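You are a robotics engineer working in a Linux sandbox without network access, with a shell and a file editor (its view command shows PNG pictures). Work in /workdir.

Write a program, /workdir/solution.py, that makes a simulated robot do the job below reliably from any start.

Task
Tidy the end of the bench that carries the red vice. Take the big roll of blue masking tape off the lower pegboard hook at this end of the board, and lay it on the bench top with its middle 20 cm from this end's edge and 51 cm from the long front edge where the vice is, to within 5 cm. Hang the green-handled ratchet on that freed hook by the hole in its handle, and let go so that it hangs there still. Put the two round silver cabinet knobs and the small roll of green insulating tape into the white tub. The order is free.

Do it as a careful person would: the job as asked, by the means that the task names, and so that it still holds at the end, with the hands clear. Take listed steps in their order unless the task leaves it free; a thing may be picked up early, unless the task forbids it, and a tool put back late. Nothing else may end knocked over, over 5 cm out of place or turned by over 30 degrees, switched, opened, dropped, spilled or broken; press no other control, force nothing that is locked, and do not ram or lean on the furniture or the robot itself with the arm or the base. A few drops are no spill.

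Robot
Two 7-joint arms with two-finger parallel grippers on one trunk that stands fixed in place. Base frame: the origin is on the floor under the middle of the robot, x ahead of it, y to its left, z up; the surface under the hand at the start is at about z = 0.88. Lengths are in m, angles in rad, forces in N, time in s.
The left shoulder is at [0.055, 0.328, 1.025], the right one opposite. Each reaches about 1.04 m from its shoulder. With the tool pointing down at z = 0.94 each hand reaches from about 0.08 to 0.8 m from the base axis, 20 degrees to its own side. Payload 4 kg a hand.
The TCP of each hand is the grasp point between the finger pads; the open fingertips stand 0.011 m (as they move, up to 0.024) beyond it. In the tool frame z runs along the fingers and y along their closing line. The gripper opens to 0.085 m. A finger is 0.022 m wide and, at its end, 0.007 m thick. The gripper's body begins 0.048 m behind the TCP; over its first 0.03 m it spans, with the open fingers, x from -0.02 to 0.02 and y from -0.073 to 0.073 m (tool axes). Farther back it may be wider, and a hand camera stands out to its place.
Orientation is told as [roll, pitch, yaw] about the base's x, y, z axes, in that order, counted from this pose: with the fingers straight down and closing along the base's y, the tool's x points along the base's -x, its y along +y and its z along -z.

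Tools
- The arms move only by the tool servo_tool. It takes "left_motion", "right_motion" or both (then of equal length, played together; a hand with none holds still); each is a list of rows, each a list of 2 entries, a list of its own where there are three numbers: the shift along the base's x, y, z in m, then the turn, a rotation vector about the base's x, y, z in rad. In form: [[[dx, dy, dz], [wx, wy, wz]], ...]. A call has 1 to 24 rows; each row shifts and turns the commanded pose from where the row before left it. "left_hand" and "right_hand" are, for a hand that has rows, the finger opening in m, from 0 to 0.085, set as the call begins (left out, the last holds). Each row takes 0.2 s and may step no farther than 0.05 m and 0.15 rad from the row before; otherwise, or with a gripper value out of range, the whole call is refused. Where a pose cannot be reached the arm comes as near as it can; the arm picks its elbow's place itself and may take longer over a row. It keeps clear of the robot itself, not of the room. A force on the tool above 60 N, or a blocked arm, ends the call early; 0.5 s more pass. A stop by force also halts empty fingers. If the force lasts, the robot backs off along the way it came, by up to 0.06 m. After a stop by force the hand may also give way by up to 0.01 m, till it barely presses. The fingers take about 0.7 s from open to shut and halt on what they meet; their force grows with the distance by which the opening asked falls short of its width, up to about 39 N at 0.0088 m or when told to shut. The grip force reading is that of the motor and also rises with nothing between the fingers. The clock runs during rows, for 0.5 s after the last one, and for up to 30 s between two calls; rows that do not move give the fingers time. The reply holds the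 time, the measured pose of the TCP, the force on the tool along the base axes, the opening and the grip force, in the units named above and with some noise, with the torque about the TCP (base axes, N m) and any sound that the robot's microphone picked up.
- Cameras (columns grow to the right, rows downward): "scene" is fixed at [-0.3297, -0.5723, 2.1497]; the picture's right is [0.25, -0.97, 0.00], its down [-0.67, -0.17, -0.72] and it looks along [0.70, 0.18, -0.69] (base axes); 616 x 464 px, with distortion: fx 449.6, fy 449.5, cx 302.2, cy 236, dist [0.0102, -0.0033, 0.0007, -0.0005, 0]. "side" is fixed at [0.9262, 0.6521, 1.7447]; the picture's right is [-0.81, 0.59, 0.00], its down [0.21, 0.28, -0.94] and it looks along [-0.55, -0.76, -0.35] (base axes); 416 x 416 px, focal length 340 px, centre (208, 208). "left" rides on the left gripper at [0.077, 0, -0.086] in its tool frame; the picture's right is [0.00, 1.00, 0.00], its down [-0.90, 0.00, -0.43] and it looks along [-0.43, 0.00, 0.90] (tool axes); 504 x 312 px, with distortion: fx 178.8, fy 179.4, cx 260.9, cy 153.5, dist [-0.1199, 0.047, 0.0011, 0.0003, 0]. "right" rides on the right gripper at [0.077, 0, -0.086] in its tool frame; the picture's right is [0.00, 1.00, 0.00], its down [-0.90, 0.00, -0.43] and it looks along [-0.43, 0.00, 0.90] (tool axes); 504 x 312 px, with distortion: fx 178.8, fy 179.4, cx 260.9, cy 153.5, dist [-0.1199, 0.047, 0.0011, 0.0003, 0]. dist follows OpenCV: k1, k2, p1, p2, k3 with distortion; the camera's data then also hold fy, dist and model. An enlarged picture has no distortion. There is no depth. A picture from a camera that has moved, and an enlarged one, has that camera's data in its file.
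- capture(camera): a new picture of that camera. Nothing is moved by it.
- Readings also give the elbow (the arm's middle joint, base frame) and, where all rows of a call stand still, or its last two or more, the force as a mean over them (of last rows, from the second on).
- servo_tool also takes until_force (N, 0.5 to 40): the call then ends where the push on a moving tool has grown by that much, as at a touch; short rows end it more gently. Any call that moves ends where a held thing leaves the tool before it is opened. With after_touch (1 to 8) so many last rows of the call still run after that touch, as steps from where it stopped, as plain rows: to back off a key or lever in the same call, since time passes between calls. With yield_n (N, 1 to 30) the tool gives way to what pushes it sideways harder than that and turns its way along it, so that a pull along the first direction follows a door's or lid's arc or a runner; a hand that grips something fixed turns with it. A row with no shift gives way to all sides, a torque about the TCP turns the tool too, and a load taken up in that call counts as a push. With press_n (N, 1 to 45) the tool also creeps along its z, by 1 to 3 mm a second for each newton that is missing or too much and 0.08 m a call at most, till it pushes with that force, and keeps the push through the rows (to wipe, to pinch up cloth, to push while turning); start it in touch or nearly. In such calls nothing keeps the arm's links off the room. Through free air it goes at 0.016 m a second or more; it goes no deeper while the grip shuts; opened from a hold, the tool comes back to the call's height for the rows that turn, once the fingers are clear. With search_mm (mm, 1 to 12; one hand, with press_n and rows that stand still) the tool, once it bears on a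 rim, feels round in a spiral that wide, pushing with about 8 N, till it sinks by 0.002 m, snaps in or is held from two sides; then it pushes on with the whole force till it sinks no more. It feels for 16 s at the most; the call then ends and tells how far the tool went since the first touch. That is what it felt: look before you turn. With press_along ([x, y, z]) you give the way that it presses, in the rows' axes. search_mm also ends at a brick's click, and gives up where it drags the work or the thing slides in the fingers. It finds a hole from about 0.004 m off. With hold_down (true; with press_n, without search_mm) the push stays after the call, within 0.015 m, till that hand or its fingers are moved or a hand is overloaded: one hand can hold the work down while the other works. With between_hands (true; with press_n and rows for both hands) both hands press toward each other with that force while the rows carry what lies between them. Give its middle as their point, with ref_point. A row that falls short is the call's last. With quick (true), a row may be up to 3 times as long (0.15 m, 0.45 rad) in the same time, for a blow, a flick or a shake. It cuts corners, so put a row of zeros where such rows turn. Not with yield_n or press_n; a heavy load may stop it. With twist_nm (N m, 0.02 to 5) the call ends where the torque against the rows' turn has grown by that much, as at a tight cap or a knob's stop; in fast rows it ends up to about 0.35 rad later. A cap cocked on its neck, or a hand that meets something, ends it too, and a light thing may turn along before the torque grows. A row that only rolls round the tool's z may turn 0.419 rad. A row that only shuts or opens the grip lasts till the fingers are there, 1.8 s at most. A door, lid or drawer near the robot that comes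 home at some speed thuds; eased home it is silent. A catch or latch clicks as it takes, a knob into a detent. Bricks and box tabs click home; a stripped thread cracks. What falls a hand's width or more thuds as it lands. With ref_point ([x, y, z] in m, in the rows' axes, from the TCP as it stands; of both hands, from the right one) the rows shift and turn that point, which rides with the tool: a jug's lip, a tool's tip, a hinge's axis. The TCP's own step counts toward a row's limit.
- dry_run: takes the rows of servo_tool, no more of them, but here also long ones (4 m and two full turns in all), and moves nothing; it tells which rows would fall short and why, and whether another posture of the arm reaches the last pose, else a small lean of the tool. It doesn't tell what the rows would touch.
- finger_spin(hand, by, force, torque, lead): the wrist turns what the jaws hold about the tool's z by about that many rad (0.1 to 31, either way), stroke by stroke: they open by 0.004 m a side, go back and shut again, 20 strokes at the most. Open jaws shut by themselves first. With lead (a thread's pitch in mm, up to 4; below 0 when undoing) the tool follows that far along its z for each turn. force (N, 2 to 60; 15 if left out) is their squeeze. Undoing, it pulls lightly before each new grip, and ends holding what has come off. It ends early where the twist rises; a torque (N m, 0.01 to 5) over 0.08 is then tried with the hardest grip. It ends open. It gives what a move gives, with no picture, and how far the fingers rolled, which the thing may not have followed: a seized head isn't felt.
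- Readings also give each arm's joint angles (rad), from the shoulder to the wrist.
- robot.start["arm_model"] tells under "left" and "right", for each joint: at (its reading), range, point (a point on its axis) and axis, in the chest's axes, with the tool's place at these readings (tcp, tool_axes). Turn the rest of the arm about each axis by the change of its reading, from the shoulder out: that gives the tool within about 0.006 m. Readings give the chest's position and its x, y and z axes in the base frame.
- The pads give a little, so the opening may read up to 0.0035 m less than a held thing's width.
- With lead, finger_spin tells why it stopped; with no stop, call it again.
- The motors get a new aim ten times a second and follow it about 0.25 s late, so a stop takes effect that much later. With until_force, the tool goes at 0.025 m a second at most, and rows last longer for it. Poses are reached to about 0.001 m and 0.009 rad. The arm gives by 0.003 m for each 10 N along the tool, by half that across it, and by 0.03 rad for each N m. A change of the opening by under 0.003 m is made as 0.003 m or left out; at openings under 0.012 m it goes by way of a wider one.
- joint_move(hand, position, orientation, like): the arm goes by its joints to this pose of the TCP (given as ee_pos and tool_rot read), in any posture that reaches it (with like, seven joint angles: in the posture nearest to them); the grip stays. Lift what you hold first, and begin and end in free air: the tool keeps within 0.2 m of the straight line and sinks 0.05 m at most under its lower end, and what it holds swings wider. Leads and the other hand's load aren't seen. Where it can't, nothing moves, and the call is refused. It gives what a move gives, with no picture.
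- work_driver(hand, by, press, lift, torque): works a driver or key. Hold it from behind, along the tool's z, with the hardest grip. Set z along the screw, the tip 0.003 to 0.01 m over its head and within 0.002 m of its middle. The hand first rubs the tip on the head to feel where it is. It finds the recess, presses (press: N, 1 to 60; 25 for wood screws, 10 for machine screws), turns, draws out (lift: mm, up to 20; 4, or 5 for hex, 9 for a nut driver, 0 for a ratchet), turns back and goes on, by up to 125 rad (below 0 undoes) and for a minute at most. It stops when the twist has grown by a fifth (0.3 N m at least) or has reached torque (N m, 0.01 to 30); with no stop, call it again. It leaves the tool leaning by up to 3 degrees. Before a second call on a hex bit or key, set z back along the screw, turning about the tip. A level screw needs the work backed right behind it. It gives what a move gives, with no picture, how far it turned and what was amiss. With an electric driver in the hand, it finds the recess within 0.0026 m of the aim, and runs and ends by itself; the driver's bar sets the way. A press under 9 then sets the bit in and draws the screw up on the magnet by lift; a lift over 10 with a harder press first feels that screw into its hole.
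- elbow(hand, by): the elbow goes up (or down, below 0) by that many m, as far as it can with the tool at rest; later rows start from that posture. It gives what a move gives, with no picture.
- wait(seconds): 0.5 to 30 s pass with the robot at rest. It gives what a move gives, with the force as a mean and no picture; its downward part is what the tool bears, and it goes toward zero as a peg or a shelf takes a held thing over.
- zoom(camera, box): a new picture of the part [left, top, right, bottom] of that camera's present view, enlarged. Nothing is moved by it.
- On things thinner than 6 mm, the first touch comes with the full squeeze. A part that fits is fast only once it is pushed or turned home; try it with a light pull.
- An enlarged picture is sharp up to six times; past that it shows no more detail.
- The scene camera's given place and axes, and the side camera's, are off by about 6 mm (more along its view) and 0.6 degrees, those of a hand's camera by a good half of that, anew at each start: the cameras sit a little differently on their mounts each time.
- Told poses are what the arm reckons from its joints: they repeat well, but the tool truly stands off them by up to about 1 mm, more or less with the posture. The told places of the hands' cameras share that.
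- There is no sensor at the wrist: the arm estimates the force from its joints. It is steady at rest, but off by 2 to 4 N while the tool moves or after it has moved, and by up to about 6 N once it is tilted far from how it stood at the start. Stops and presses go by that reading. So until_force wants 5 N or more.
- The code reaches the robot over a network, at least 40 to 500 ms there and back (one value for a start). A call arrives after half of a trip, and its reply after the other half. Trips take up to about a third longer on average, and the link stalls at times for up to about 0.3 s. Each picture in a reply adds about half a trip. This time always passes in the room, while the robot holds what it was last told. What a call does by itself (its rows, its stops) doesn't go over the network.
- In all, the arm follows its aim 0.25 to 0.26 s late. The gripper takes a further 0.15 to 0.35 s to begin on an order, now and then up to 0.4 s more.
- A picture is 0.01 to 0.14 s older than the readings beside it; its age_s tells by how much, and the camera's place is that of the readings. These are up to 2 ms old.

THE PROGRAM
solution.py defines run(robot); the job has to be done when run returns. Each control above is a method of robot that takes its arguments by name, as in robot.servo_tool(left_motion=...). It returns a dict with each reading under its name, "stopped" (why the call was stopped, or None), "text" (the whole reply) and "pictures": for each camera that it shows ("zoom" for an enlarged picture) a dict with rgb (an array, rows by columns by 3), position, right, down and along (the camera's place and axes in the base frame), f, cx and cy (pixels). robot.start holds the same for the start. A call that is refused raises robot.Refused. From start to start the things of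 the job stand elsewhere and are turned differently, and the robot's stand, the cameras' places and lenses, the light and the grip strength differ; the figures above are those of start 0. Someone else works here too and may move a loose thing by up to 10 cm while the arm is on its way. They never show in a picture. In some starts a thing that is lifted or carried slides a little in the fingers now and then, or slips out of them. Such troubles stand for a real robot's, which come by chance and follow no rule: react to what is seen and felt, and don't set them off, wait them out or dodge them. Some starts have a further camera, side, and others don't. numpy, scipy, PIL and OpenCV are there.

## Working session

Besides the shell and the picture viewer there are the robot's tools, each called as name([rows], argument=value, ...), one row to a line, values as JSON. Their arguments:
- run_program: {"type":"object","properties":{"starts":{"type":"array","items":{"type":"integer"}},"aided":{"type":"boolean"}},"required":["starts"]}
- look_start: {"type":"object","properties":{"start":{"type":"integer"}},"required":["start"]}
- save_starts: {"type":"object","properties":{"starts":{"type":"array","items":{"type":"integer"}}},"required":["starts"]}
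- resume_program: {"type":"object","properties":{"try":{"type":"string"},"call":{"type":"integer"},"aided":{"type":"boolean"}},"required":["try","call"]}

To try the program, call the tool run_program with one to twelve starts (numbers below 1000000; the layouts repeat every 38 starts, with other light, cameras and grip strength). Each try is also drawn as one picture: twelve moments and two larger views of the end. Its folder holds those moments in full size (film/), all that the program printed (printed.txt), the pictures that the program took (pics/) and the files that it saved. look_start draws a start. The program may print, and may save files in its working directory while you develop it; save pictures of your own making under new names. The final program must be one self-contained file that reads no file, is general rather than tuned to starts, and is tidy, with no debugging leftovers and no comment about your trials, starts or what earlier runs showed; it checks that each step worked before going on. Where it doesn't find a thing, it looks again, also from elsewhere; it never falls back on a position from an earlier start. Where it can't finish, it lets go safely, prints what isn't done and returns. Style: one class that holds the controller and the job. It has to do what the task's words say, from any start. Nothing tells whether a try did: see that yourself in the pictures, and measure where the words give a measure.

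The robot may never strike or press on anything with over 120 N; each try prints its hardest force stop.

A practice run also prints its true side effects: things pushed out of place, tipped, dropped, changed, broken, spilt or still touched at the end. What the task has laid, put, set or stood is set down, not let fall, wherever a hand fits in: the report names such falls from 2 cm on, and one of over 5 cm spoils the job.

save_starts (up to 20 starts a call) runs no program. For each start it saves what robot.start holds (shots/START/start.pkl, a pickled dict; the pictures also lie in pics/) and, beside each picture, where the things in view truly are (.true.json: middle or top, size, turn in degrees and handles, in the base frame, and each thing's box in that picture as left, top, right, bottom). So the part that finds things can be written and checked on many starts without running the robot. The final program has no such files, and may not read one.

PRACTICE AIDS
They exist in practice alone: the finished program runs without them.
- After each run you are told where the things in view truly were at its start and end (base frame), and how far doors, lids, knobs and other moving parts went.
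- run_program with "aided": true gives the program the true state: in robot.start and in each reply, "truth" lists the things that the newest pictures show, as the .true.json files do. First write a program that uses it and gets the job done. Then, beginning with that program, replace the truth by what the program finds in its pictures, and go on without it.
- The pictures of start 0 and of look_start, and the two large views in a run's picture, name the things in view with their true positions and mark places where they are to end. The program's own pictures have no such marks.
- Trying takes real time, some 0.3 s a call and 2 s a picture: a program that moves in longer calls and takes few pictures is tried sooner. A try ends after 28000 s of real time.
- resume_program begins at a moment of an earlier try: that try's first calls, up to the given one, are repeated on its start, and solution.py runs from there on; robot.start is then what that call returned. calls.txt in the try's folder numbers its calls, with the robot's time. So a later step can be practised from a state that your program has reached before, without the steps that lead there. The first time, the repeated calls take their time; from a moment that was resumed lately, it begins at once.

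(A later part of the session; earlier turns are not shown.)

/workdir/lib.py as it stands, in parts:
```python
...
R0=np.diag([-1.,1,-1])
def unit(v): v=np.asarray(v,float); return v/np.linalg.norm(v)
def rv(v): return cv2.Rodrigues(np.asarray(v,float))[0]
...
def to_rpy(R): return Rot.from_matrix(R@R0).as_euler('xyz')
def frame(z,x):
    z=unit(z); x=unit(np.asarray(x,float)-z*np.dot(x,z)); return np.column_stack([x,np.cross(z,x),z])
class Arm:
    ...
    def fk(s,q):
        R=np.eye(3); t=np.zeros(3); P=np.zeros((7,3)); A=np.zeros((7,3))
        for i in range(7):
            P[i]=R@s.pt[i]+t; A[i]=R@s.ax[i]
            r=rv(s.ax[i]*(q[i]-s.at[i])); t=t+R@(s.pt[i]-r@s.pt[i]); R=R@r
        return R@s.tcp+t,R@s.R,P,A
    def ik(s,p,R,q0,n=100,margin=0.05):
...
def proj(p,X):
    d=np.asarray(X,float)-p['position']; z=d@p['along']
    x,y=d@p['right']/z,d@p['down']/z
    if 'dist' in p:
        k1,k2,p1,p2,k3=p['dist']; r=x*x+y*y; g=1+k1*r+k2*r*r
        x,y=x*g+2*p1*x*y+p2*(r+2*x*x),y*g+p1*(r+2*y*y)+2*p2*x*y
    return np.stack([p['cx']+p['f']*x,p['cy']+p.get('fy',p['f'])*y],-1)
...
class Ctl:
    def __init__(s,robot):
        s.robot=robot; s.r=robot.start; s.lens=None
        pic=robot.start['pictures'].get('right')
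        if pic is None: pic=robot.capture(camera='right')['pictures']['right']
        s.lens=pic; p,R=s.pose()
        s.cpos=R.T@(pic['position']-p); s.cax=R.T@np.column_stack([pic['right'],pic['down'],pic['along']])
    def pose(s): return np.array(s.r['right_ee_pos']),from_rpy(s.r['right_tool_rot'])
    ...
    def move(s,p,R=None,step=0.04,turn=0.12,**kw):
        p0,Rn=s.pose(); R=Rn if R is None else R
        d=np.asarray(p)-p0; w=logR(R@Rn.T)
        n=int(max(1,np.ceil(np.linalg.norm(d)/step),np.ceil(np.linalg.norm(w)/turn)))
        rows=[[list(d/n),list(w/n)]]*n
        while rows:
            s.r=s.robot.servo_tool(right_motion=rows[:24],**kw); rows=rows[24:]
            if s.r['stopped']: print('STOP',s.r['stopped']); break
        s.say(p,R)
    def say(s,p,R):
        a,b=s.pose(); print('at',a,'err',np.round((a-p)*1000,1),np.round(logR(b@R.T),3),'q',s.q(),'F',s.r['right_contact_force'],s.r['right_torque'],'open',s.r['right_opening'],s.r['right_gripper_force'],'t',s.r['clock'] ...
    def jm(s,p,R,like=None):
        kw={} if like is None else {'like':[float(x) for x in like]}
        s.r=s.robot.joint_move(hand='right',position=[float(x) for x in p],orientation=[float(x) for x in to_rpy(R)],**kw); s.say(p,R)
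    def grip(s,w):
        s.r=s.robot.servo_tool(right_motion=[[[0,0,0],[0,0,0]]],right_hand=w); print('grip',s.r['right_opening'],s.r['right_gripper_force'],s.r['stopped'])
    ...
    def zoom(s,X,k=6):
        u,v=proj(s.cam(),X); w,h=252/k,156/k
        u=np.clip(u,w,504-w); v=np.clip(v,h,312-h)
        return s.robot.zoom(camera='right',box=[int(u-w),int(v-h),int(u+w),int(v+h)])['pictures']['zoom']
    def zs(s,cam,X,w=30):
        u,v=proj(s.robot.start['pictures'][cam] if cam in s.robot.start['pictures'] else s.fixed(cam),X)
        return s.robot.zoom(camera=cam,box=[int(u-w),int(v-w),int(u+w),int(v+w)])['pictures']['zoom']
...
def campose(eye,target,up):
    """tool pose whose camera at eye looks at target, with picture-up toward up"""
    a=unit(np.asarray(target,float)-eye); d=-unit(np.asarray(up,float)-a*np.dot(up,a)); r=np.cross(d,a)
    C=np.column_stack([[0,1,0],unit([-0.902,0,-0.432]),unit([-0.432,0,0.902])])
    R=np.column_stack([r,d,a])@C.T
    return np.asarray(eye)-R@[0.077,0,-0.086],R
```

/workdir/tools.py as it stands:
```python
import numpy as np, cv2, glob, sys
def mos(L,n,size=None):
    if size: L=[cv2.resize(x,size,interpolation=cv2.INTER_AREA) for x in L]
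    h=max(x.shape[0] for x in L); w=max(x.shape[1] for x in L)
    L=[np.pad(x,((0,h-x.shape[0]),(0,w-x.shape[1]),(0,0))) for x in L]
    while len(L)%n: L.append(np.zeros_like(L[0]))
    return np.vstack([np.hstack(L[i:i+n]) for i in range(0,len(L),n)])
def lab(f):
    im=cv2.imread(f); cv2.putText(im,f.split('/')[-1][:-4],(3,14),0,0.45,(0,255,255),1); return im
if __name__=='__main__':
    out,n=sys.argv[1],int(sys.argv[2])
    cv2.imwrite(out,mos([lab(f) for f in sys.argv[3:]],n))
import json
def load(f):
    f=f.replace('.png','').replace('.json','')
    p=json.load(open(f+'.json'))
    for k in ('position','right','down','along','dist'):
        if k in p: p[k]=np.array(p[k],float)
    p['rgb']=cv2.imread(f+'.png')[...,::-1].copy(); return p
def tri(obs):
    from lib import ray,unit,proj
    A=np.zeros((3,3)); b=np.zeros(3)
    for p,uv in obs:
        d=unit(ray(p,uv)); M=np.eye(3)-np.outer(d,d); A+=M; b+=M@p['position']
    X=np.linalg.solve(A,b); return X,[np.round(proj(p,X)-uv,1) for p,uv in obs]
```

View /workdir/view/a.png

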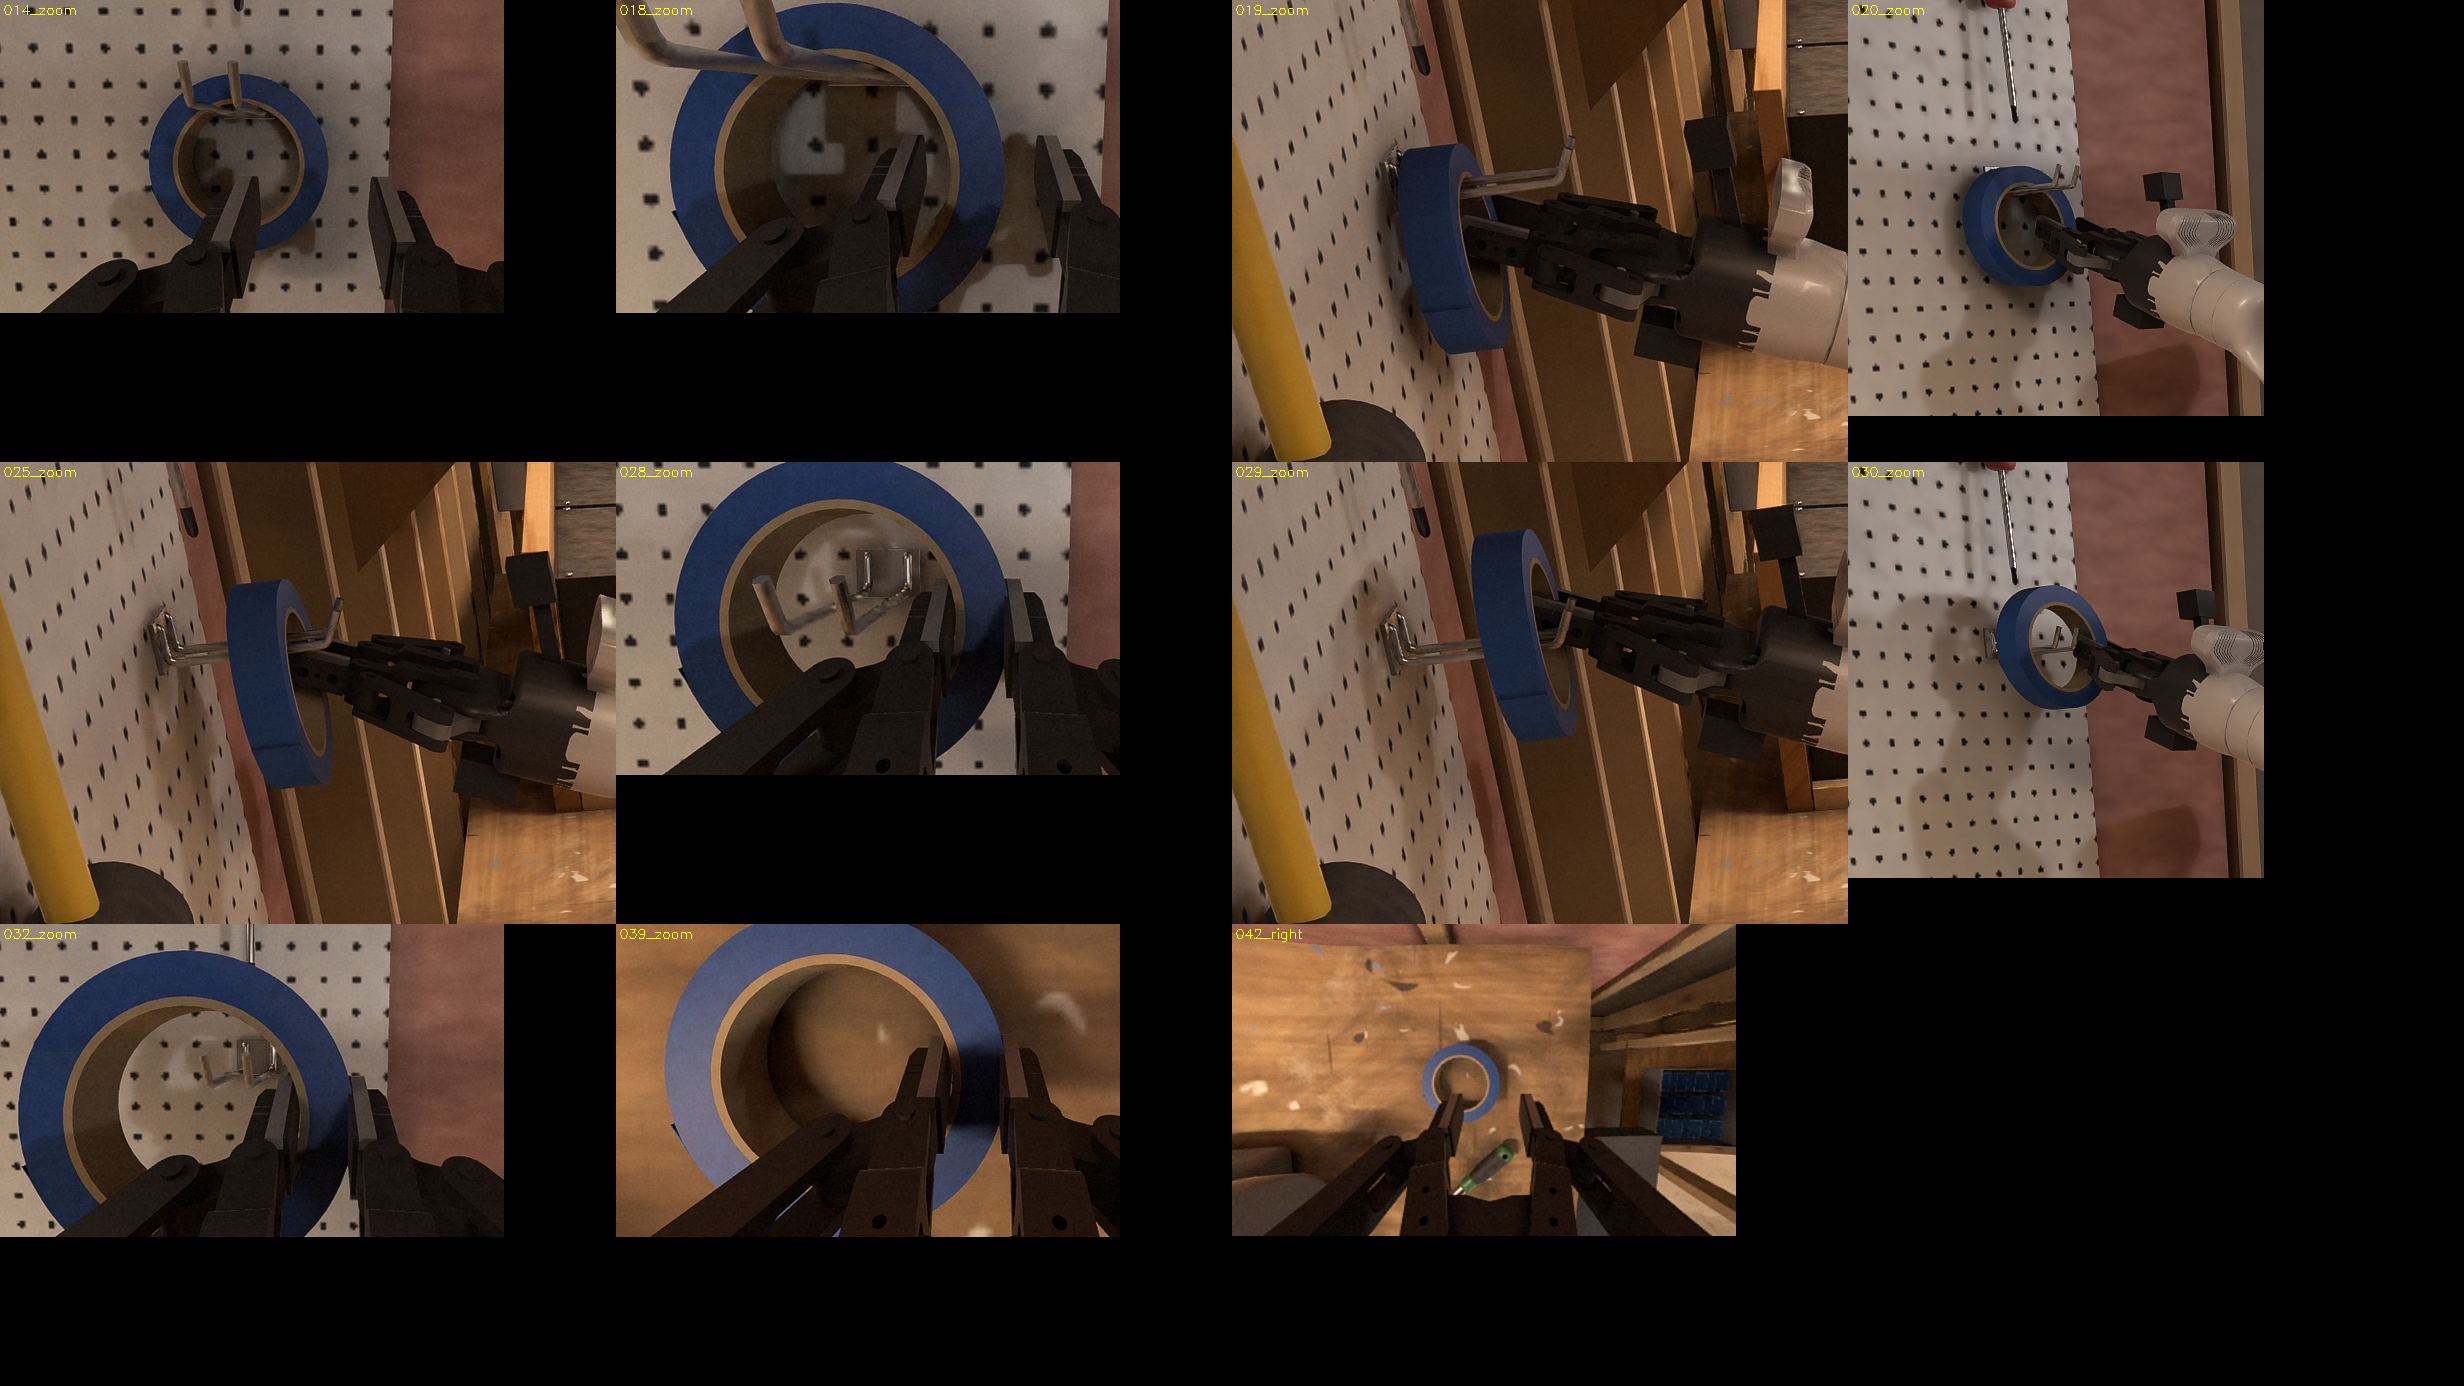

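```bash
cd /workdir; cat > e.py <<'EOF'
def run(robot):
    np.set_printoptions(precision=4,suppress=True,linewidth=170)
    c=Ctl(robot); A=Arm(robot.start)
    p,R=c.pose()
    c.move([0.45,-0.25,1.15],R0)
    pl,Rl=campose(np.array([0.45,0.2,1.27]),[0.45,-0.25,1.27],[0,0,1])
    r=robot.joint_move(hand='left',position=list(pl),orientation=list(to_rpy(Rl)))
    print(r['text'])
    def look():
        robot.zoom(camera='left',box=[160,80,360,225]); print(c.pose())
    look()
    c.grip(0.024); look()
    c.move([0.45,-0.25,1.15],frame([0,0,-1],[0,-1,0])); look()
    c.grip(0.085); look()
    c.move([0.45,-0.25,1.15],frame([0,0,-1],[1,0,0])); 
    c.move([0.45,-0.25,1.15],frame([0,0,-1],[0,1,0])); look()
EOF
cat lib.py e.py > solution.py
```

```text
(no output)
```

run_program(starts=[1])

```text
start 1: the program crashed; ended at 1 s after 2 calls; force stops 0; side effects: none; picture: runs/006_start1/film.png
truly, at the start (base frame, m): masking tape middle [0.402, -0.794, 1.591], turned -11.0 degrees; ratchet middle [0.396, -0.448, 0.896], turned 44.0 degrees; bottom right pegboard hook top [0.402, -0.761, 1.629], turned 180.0 degrees; insulating tape middle [0.438, -0.289, 0.889], turned -11.0 degrees; weighing tub inside top [0.643, -0.212, 0.883], turned -114.0 degrees; cabinet knob middle [0.345, -0.33, 0.892], turned -28.0 degrees; cabinet knob middle [0.451, -0.172, 0.892], turned -45.0 degrees; vice jaw middle [0.34, -0.097, 0.958], slid to 0.0 (shut 0.0, open 0.064); weighing tub middle [0.643, -0.212, 0.905], turned -114.0 degrees; vice screw handle middle [0.316, -0.007, 0.93], turned to 0.0 degrees (shut 0.0, open 3840.0); bench grinder wheels middle [0.77, -0.43, 1.005], turned to 0.0 degrees (shut 0.0, open 180.0)
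truly, at the end (base frame, m): masking tape middle [0.402, -0.794, 1.591], turned -11.0 degrees; ratchet middle [0.396, -0.448, 0.896], turned 44.0 degrees; bottom right pegboard hook top [0.402, -0.761, 1.629], turned 180.0 degrees; insulating tape middle [0.438, -0.289, 0.889], turned -11.0 degrees; weighing tub inside top [0.643, -0.212, 0.883], turned -114.0 degrees; cabinet knob middle [0.345, -0.33, 0.892], turned -28.0 degrees; cabinet knob middle [0.451, -0.172, 0.892], turned -45.0 degrees; vice jaw middle [0.34, -0.097, 0.958], slid to 0.0 (shut 0.0, open 0.064); weighing tub middle [0.643, -0.212, 0.905], turned -114.0 degrees; vice screw handle middle [0.316, -0.007, 0.93], turned to 0.0 degrees (shut 0.0, open 3840.0); bench grinder wheels middle [0.77, -0.43, 1.005], turned to 0.0 degrees (shut 0.0, open 180.0); bench grinder switch middle [0.77, -0.355, 0.908], turned to -7.0 degrees (shut -7.0, open 7.0)
truly, parts that move: vice jaw slides from 0 (shut) to 64 (open) mm: 0 at the start, 0 to 0 on the way, 0 at the end; vice screw handle turns from 0 (shut) to 3840 (open) degrees: 0 at the start, 0 to 0 on the way, 0 at the end; bench grinder wheels turns from 0 (shut) to 180 (open) degrees: 0 at the start, 0 to 0 on the way, 0 at the end; bench grinder switch turns from -7 (shut) to 7 (open) degrees: -7 at the start, -7 to -7 on the way, -7 at the end
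at [ 0.4503 -0.2495  1.1497] err [ 0.3  0.5 -0.3] [-0.005  0.002  0.   ] q [-2.128 -0.553 -1.55   1.267 -0.571  1.838 -2.728] F [1.1, 1.0, -0.5] [-0.35, 0.16, -0.09] open 0.0851 0.1 t 1.2
Traceback (most recent call last):
  File "solution.py", line 100, in run
    r=robot.joint_move(hand='left',position=list(pl),orientation=list(to_rpy(Rl)))
Refused: it found no way there; nothing moved
```

```bash
cd /workdir; cat > e.py <<'EOF'
def run(robot):
    np.set_printoptions(precision=4,suppress=True,linewidth=170)
    c=Ctl(robot); A=Arm(robot.start)
    P=np.array([0.5,-0.25,1.3])
    eye=robot.start['pictures']['side']['position']; d=(eye-P)*[1,1,0]; d=unit(d); n=np.cross([0,0,1],d)
    L=[]
    def look():
        z=c.zs('side',P+[0,0,0.12],55); L.append((z,c.pose(),c.r['right_opening']))
    c.move(P,frame([0,0,-1],-n)); look()
    c.grip(0.024); look()
    c.move(P,frame([0,0,-1],d)); look()
    c.grip(0.085); look()
    c.move(P,frame([0,0,-1],-n)); c.move(P,frame([0,0,-1],-d)); look()
    pickle.dump(L,open('hand.pkl','wb'))
EOF
cat lib.py e.py > solution.py
```

```text
(no output)
```

run_program(starts=[1])

```text
start 1: the program ran to its end; ended at 12 s after 11 calls; force stops 0; side effects: none; picture: runs/007_start1/film.png
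truly, at the start (base frame, m): masking tape middle [0.402, -0.794, 1.591], turned -11.0 degrees; ratchet middle [0.396, -0.448, 0.896], turned 44.0 degrees; bottom right pegboard hook top [0.402, -0.761, 1.629], turned 180.0 degrees; insulating tape middle [0.438, -0.289, 0.889], turned -11.0 degrees; weighing tub inside top [0.643, -0.212, 0.883], turned -114.0 degrees; cabinet knob middle [0.345, -0.33, 0.892], turned -28.0 degrees; cabinet knob middle [0.451, -0.172, 0.892], turned -45.0 degrees; vice jaw middle [0.34, -0.097, 0.958], slid to 0.0 (shut 0.0, open 0.064); weighing tub middle [0.643, -0.212, 0.905], turned -114.0 degrees; vice screw handle middle [0.316, -0.007, 0.93], turned to 0.0 degrees (shut 0.0, open 3840.0); bench grinder wheels middle [0.77, -0.43, 1.005], turned to 0.0 degrees (shut 0.0, open 180.0)
truly, at the end (base frame, m): masking tape middle [0.402, -0.794, 1.591], turned -11.0 degrees; ratchet middle [0.396, -0.448, 0.896], turned 44.0 degrees; bottom right pegboard hook top [0.402, -0.761, 1.629], turned 180.0 degrees; insulating tape middle [0.438, -0.289, 0.889], turned -11.0 degrees; weighing tub inside top [0.643, -0.212, 0.883], turned -114.0 degrees; cabinet knob middle [0.345, -0.33, 0.892], turned -28.0 degrees; cabinet knob middle [0.451, -0.172, 0.892], turned -45.0 degrees; vice jaw middle [0.34, -0.097, 0.958], slid to 0.0 (shut 0.0, open 0.064); vice screw handle middle [0.316, -0.007, 0.93], turned to 0.0 degrees (shut 0.0, open 3840.0); weighing tub middle [0.643, -0.212, 0.905], turned -114.0 degrees; bench grinder wheels middle [0.77, -0.43, 1.005], turned to 0.0 degrees (shut 0.0, open 180.0)
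truly, parts that move: vice jaw slides from 0 (shut) to 64 (open) mm: 0 at the start, 0 to 0 on the way, 0 at the end; vice screw handle turns from 0 (shut) to 3840 (open) degrees: 0 at the start, 0 to 0 on the way, 0 at the end; bench grinder wheels turns from 0 (shut) to 180 (open) degrees: 0 at the start, 0 to 0 on the way, 0 at the end
at [ 0.4718 -0.2694  1.2608] err [-28.2 -19.4 -39.2] [-0.001 -0.01  -0.481] q [-3.007 -0.328 -3.054  0.756 -0.028  2.051 -1.534] F [0.9, 1.1, 0.2] [-0.35, 0.14, -0.11] open 0.0851 0.1 t 4.3
grip 0.0236 0.1 None
at [ 0.473  -0.2681  1.2617] err [-27.  -18.1 -38.3] [ 0.008 -0.008 -1.88 ] q [-3.009 -0.333 -3.058  0.744 -0.03   2.056 -1.367] F [1.2, 0.0, -1.1] [-0.18, 0.13, -0.05] open 0.0236 0.1 t 7.3
grip 0.0851 0.0 None
at [ 0.4742 -0.2663  1.2627] err [-25.8 -16.3 -37.3] [ 0.007 -0.015 -0.287] q [-3.009 -0.332 -3.06   0.744 -0.035  2.051 -1.347] F [1.2, 0.6, -0.2] [-0.24, 0.1, -0.06] open 0.0851 0.1 t 10.3
at [ 0.476  -0.2652  1.2646] err [-24.  -15.2 -35.4] [-0.016 -0.023  1.171] q [-2.983 -0.333 -3.023  0.733 -0.042  2.051 -1.456] F [1.7, 0.3, -0.4] [-0.18, 0.27, -0.13] open 0.0851 0.0 t 11.4
```

```bash
cd /workdir; cat > t3.py <<'EOF'
from lib import *; from tools import *
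import glob
L=pickle.load(open(sorted(glob.glob('runs/*/hand.pkl'))[-1],'rb'))
out=[]
for k,(z,(p,R),w) in enumerate(L):
    ax=0 if k<2 else 1
    a=np.arange(-0.11,0.11,0.0005); b=np.arange(-0.30,0.04,0.0005)
    X=p+a[None,:,None]*R[:,ax]+b[:,None,None]*R[:,2]
    uv=proj(z,X).astype('float32'); im=cv2.remap(z['rgb'][...,::-1].copy(),uv[...,0],uv[...,1],cv2.INTER_LINEAR)
    im=(255*(im/255.)**0.6).astype('uint8')
    for v in np.arange(-0.3,0.04,0.02):
        y=int(round((v+0.3)/0.0005)); cv2.line(im,(0,y),(440,y),(0,160,160),1); cv2.putText(im,'%d'%round(v*1000),(0,y),0,0.35,(0,255,255))
    for v in np.arange(-0.1,0.11,0.02):
        x=int(round((v+0.11)/0.0005)); cv2.line(im,(x,0),(x,680),(0,160,160),1); cv2.putText(im,'%d'%round(v*1000),(x,670),0,0.35,(0,255,255))
    if k!=0: out.append(im)
cv2.imwrite('view/a.png',np.hstack(out))
EOF
python3 t3.py
```

```text
(no output)
```

View /workdir/view/a.png

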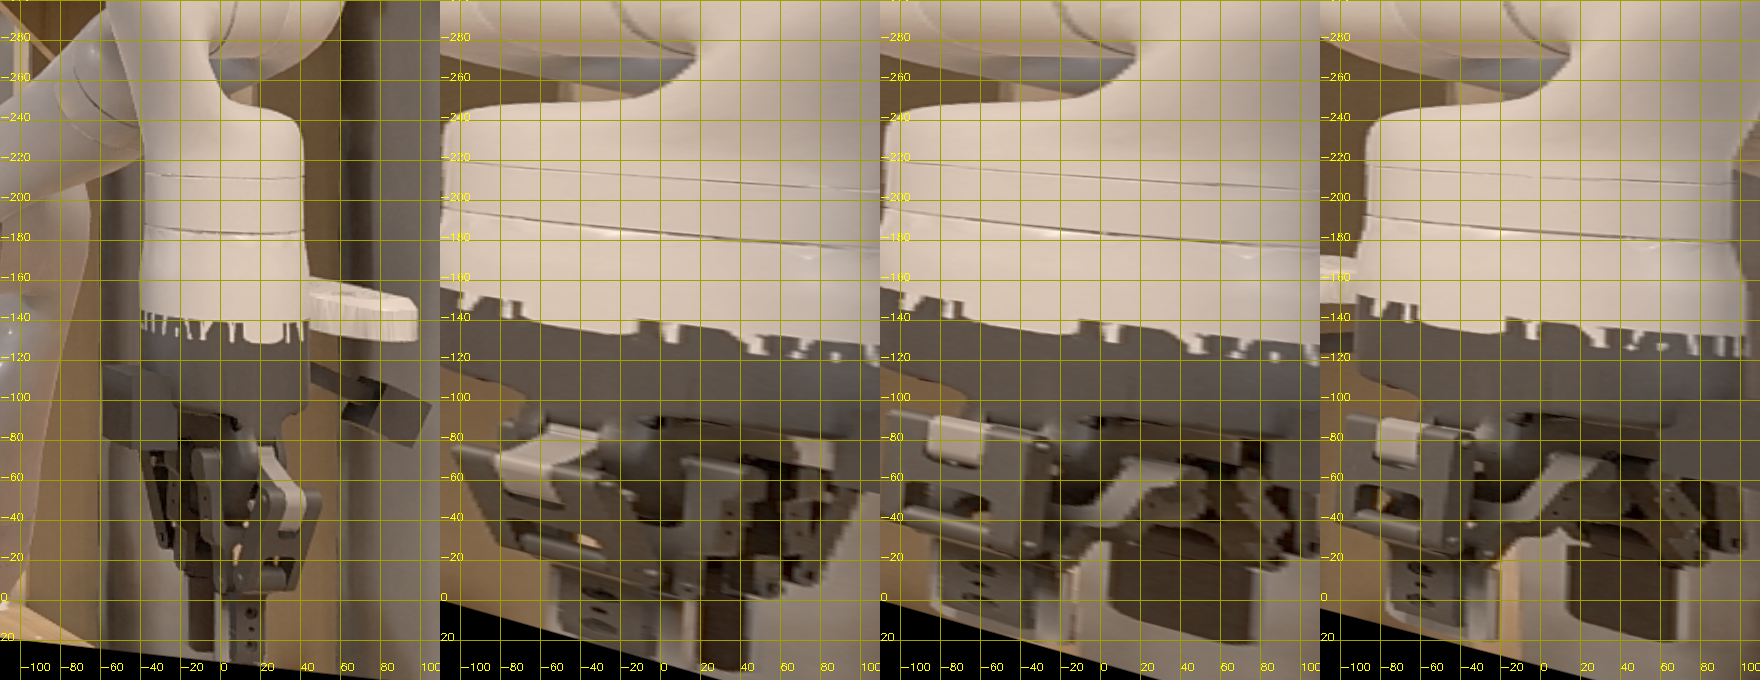

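```bash
cd /workdir; sed -i 's/P=np.array(\[0.5,-0.25,1.3\])/P=np.array([0.45,-0.3,1.16])/; s/P+\[0,0,0.12\],55/P+[0,0,0.10],50/' e.py; cat lib.py e.py > solution.py
```

```text
(no output)
```

run_program(starts=[1])

```text
start 1: the program ran to its end; ended at 20 s after 11 calls; force stops 0; side effects: none; picture: runs/008_start1/film.png
truly, at the start (base frame, m): masking tape middle [0.402, -0.794, 1.591], turned -11.0 degrees; ratchet middle [0.396, -0.448, 0.896], turned 44.0 degrees; bottom right pegboard hook top [0.402, -0.761, 1.629], turned 180.0 degrees; insulating tape middle [0.438, -0.289, 0.889], turned -11.0 degrees; weighing tub inside top [0.643, -0.212, 0.883], turned -114.0 degrees; cabinet knob middle [0.345, -0.33, 0.892], turned -28.0 degrees; cabinet knob middle [0.451, -0.172, 0.892], turned -45.0 degrees; vice jaw middle [0.34, -0.097, 0.958], slid to 0.0 (shut 0.0, open 0.064); weighing tub middle [0.643, -0.212, 0.905], turned -114.0 degrees; vice screw handle middle [0.316, -0.007, 0.93], turned to 0.0 degrees (shut 0.0, open 3840.0); bench grinder wheels middle [0.77, -0.43, 1.005], turned to 0.0 degrees (shut 0.0, open 180.0)
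truly, at the end (base frame, m): masking tape middle [0.402, -0.794, 1.591], turned -11.0 degrees; ratchet middle [0.396, -0.448, 0.896], turned 44.0 degrees; bottom right pegboard hook top [0.402, -0.761, 1.629], turned 180.0 degrees; insulating tape middle [0.438, -0.289, 0.889], turned -11.0 degrees; weighing tub inside top [0.643, -0.212, 0.883], turned -114.0 degrees; cabinet knob middle [0.345, -0.33, 0.892], turned -28.0 degrees; cabinet knob middle [0.451, -0.172, 0.892], turned -45.0 degrees; vice jaw middle [0.34, -0.097, 0.958], slid to 0.0 (shut 0.0, open 0.064); weighing tub middle [0.643, -0.212, 0.905], turned -114.0 degrees; bench grinder wheels middle [0.77, -0.43, 1.005], turned to 0.0 degrees (shut 0.0, open 180.0); vice screw handle middle [0.316, -0.007, 0.93], turned to 0.0 degrees (shut 0.0, open 3840.0); bench grinder switch middle [0.77, -0.355, 0.908], turned to -7.0 degrees (shut -7.0, open 7.0)
truly, parts that move: vice jaw slides from 0 (shut) to 64 (open) mm: 0 at the start, 0 to 0 on the way, 0 at the end; vice screw handle turns from 0 (shut) to 3840 (open) degrees: 0 at the start, 0 to 0 on the way, 0 at the end; bench grinder wheels turns from 0 (shut) to 180 (open) degrees: 0 at the start, 0 to 0 on the way, 0 at the end; bench grinder switch turns from -7 (shut) to 7 (open) degrees: -7 at the start, -7 to -7 on the way, -7 at the end
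at [ 0.4499 -0.2993  1.16  ] err [-0.1  0.7  0. ] [-0.001  0.002  0.001] q [-2.409 -0.3   -2.114  1.262 -0.258  1.719 -0.738] F [1.8, 0.8, -0.5] [-0.29, 0.3, -0.14] open 0.0851 0.1 t 4.4
grip 0.0236 0.1 None
at [ 0.45   -0.2989  1.1597] err [ 0.   1.1 -0.3] [0.004 0.    0.004] q [-2.595 -0.239 -2.419  1.267 -0.162  1.693  0.74 ] F [1.9, -0.5, -0.7] [0.03, 0.24, -0.11] open 0.0236 0.0 t 10.1
grip 0.0851 0.2 None
at [ 0.4499 -0.301   1.1603] err [-0.1 -1.   0.3] [-0.002 -0.004 -0.001] q [-2.412 -0.295 -2.119  1.264 -0.251  1.712 -0.742] F [1.2, 0.5, -0.2] [-0.26, 0.13, -0.09] open 0.0851 0.0 t 15.8
at [ 0.4501 -0.2995  1.1597] err [ 0.1  0.5 -0.3] [ 0.004 -0.003 -0.   ] q [-2.257 -0.438 -1.712  1.262 -0.45   1.789 -2.124] F [2.1, 1.4, -0.4] [-0.31, 0.3, -0.09] open 0.0851 0.1 t 19.3
```

```bash
cd /workdir; python3 t3.py
```

```text
(no output)
```

View /workdir/view/a.png

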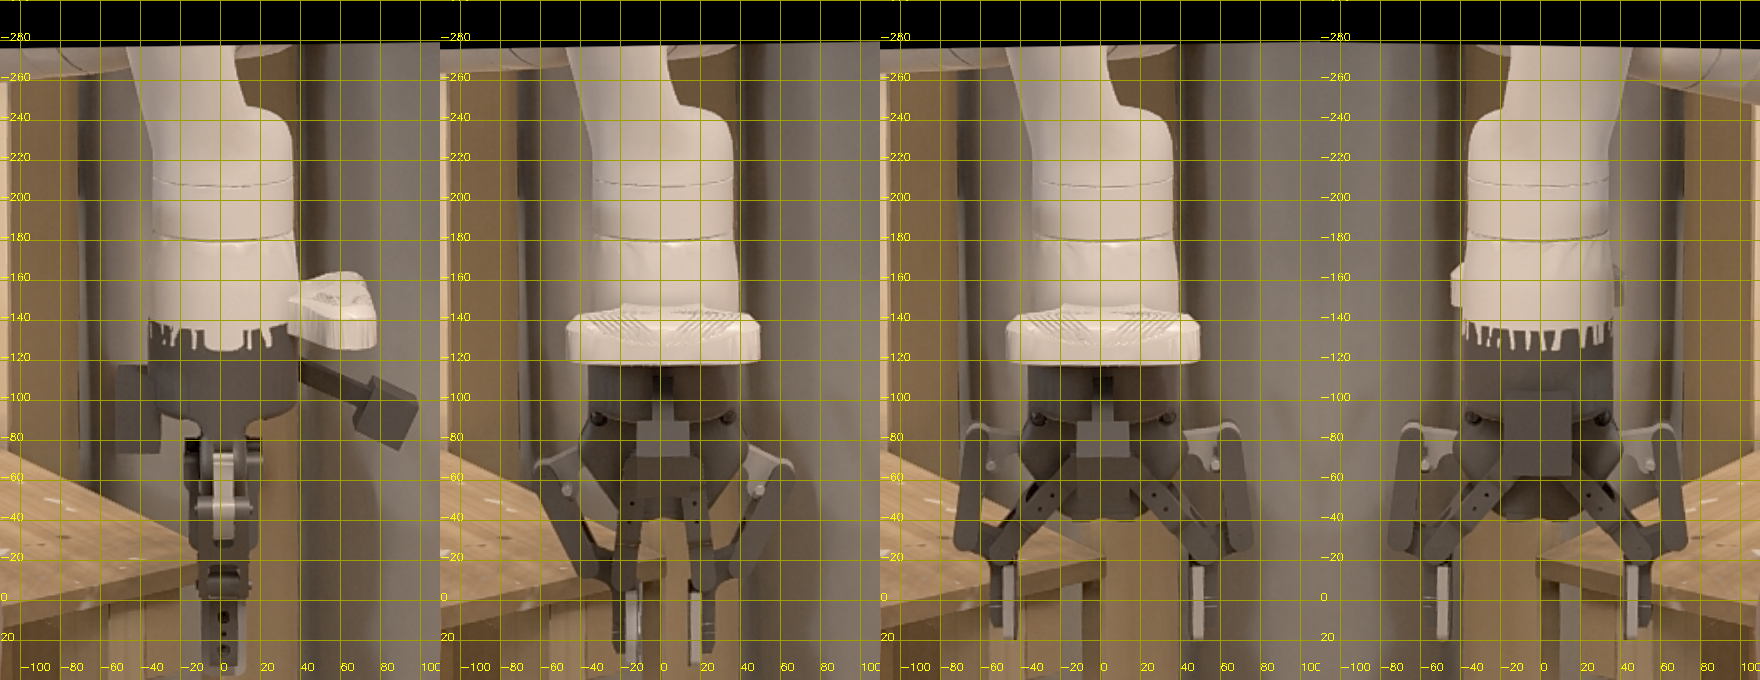

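```bash
cd /workdir
cat > t4.py <<'EOF'
from lib import *
np.set_printoptions(precision=2,suppress=True,linewidth=170)
st=pickle.load(open('shots/1/start.pkl','rb')); A=Arm(st)
b=np.radians(57)
seeds=[np.array(q) for q in ([-1.475,0.396,-1.227,1.88,0.792,1.147,-1.632],[-1.97,-0.251,-1.36,1.456,1.625,0.981,-1.6],A.at,[-0.5,0.5,0,2,1,1,-1.5],[0.3,0.4,0,2.2,0,-0.5,-1.57],[-0.3,0.6,0,2,1.5,1.2,-2.5])]
for th in (-130,-110,-90,-70,-50,-30,0,30):
    d=np.array([np.cos(np.radians(th)),np.sin(np.radians(th)),0])
    R=frame(d*np.sin(b)-np.array([0,0,np.cos(b)]),[0,0,1])
    print('dir',th)
    for y in (-0.35,-0.45,-0.55,-0.65):
        row=[]
        for x in (0.3,0.4,0.5,0.6,0.7):
            ok=[A.ik(np.array([x,y,0.904]),R,q,margin=0.2) for q in seeds]
            row.append(''.join('-' if q is None else 'o' for q in ok))
        print('  ',y,*row)
d=np.array([0,-1,0]); R=frame(d*np.sin(b)-np.array([0,0,np.cos(b)]),[0,0,1])
for q in seeds:
    q=A.ik(np.array([0.48,-0.53,0.904]),R,q,margin=0.2)
    if q is not None: print(q,A.fk(q)[2][3])
EOF
python3 t4.py
```

```text
dir -130
   -0.35 oooooo oooooo oooooo ------ ------
   -0.45 oooooo oooooo oooooo ------ ------
   -0.55 oooooo oooooo oooooo ------ ------
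   -0.65 oooooo oooooo o--ooo o--ooo ------
dir -110
   -0.35 oooooo oooooo oooooo oooooo ------
   -0.45 oooooo oooooo oooooo oooooo ------
   -0.55 oooooo oooooo oooooo oooooo ----o-
   -0.65 oooooo oooooo oooooo oooooo ------
dir -90
   -0.35 oooooo oooooo oooooo oooooo oooooo
   -0.45 ------ oooooo oooooo oooooo oooooo
   -0.55 ------ oooooo oooooo oooooo oooooo
   -0.65 ------ oooooo oooooo oooooo oooooo
dir -70
   -0.35 ------ oooooo oooooo oooooo oooooo
   -0.45 ------ ------ oooooo oooooo oooooo
   -0.55 ------ ------ oooooo oooooo oooooo
   -0.65 ------ ------ o-oooo oooooo oooooo
dir -50
   -0.35 ------ ------ oooooo oooooo oooooo
   -0.45 ------ ------ ------ oooooo oooooo
   -0.55 ------ ------ ------ o-oooo oooooo
   -0.65 ------ ------ o-o-oo o-oooo oooooo
dir -30
   -0.35 ------ ------ ------ o-oooo oooooo
   -0.45 ------ ------ ------ o-oooo o-oooo
   -0.55 ------ ------ ------ o-oooo o-oooo
   -0.65 ------ ------ ------ oo-ooo o--ooo
dir 0
   -0.35 ------ ------ ------ ------ o-oooo
   -0.45 ------ ------ ------ oooooo oooooo
   -0.55 ------ ------ ------ oo-ooo oo-ooo
   -0.65 oooooo oooooo o--ooo oo-ooo oo-ooo
dir 30
   -0.35 ------ ------ ------ oo-ooo oo-ooo
   -0.45 ------ ------ oo-ooo oo-ooo o--ooo
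   -0.55 oo-ooo oo-ooo oo-ooo oo-ooo oo-ooo
   -0.65 oo-ooo oo-ooo oo-ooo oo-ooo oo-ooo
[-0.32  0.84 -0.7   1.91  1.39  1.58 -2.72] [ 0.35 -0.43  1.31]
[-2.51 -0.86 -2.31  1.91  0.67  0.69 -2.12] [ 0.31 -0.13  1.3 ]
[-2.37 -1.02 -2.02  1.91  0.22  0.58 -1.71] [ 0.31 -0.07  1.24]
[ 0.12  0.7  -0.02  1.93  1.16  1.15 -2.58] [ 0.33 -0.3   1.35]
[ 0.91  1.19  1.37  1.96 -0.27  0.6  -1.27] [ 0.31 -0.03  1.18]
[-0.01  0.72 -0.21  1.93  1.23  1.26 -2.63] [ 0.33 -0.34  1.34]
```

```bash
cd /workdir; python3 - <<'EOF'
s=open('lib.py').read()
s=s.replace("s.lens=pic; p,R=s.pose()","s.lens=pic; p,R=s.pose(); s.cmd=(p,R); s.quiet=False")
s=s.replace("p0,Rn=s.pose(); R=Rn if R is None else R","p0,Rn=s.cmd; R=Rn if R is None else R; s.cmd=(np.array(p,float),R)")
s=s.replace("print('STOP',s.r['stopped']); break","print('STOP',s.r['stopped']); s.cmd=s.pose(); break")
s=s.replace("**kw); s.say(p,R)","**kw); s.cmd=(np.array(p,float),R); s.say(p,R)")
s=s.replace("    def say(s,p,R):\n","    def say(s,p,R):\n        if s.quiet: return\n")
open('lib.py','w').write(s)
EOF
cat > e.py <<'EOF'
def run(robot):
    np.set_printoptions(precision=4,suppress=True,linewidth=170)
    c=Ctl(robot); A=Arm(robot.start); c.quiet=True
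    Rd=frame([0,0,-1],[0,-1,0])
    c.move([0.40,-0.45,1.2],Rd)
    t=np.radians(20); Rh=frame([0,-np.cos(t),np.sin(t)],[0,0,1])
    c.move([0.38,-0.58,1.4],frame([0,-1,-0.6],[0,0,1]))
    c.move([0.355,-0.68,1.5855],Rh,right_hand=0.042)
    c.move([0.355,-0.777,1.5855],Rh,step=0.02)
    c.grip(0.0)
    c.move([0.355,-0.773,1.593],Rh)
    c.move([0.353,-0.745,1.598],Rh,step=0.01)
    c.move([0.351,-0.735,1.622],Rh,step=0.01)
    c.move([0.351,-0.66,1.624],Rh,step=0.02)
    Rl=rv([np.pi/2,0,0])@Rh
    c.move([0.353,-0.56,1.35],rv([np.pi/4,0,0])@Rh)
    c.move([0.353,-0.615,0.925],Rl)
    c.move([0.353,-0.615,0.9],Rl,until_force=6)
    c.grip(0.04)
    c.move([0.353,-0.615,1.0],Rl)
    c.quiet=False
    a=np.array([np.cos(np.radians(44)),np.sin(np.radians(44)),0]); mid=np.array([0.396,-0.448,0.892]); hole=mid-a*0.088
    Rg=frame([0,0,-1],-a); G=hole+a*0.07
    c.move([G[0],G[1],1.0],Rg,right_hand=0.045)
    c.move([G[0],G[1],0.9075],Rg,step=0.02); c.grip(0.0); print(robot.wait(seconds=0.5)['right_contact_force'])
    c.move([G[0],G[1],1.0],Rg,step=0.02); print(robot.wait(seconds=0.5)['right_contact_force'])
    c.move([0.45,-0.4,1.16],Rg)
    eye=robot.start['pictures']['side']['position']; d=unit((eye-[0.45,-0.4,1.16])*[1,1,0]); n=np.cross([0,0,1],d)
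    c.move([0.45,-0.4,1.16],frame([0,0,-1],-n)); z=c.zs('side',np.array([0.45,-0.4,1.15])+0.02*n,35); pickle.dump((z,c.pose()),open('side.pkl','wb'))
    c.move([0.50,-0.48,0.93],Rd)
    c.move([0.50,-0.48,0.9],Rd,until_force=6); c.grip(0.045)
    c.move([0.50,-0.48,1.0],Rd); c.zoom([0.5,-0.47,0.89],1.3); c.zoom([0.5,-0.55,0.9])
    b=np.radians(57); Rt=frame([0,-np.sin(b),-np.cos(b)],[0,0,1])
    G=np.array([0.5,-0.55+0.095,0.904])
    c.move(G+[0,0,0.08],Rt); c.zoom([0.5,-0.52,0.89],2)
    c.move(G,Rt,until_force=8); c.zs('side',G,35); c.zs('scene',G,50); c.zoom([0.5,-0.52,0.89],2)
    c.grip(0.0); c.zoom([0.5,-0.55,0.9])
    c.move(G+[0,0,0.1],Rt,step=0.02); c.zoom([0.5,-0.55,1.0]); c.zs('side',G+[0,0,0.1],35)
    c.move([0.42,-0.5,1.3],rv([-0.4,0,0])@Rt)
    Rk=rv([-np.radians(30),0,0])@Rt
    c.move([0.391,-0.58,1.62],Rk)
    p,R=c.pose(); H=p+R@Rt.T@[0,-0.095,0]
    c.zoom(H); c.zoom([0.4,-0.7245,1.65]); c.zoom(H,2); c.zs('side',H,35); c.zs('scene',H,50)
EOF
cat lib.py e.py > solution.py
```

```text
(no output)
```

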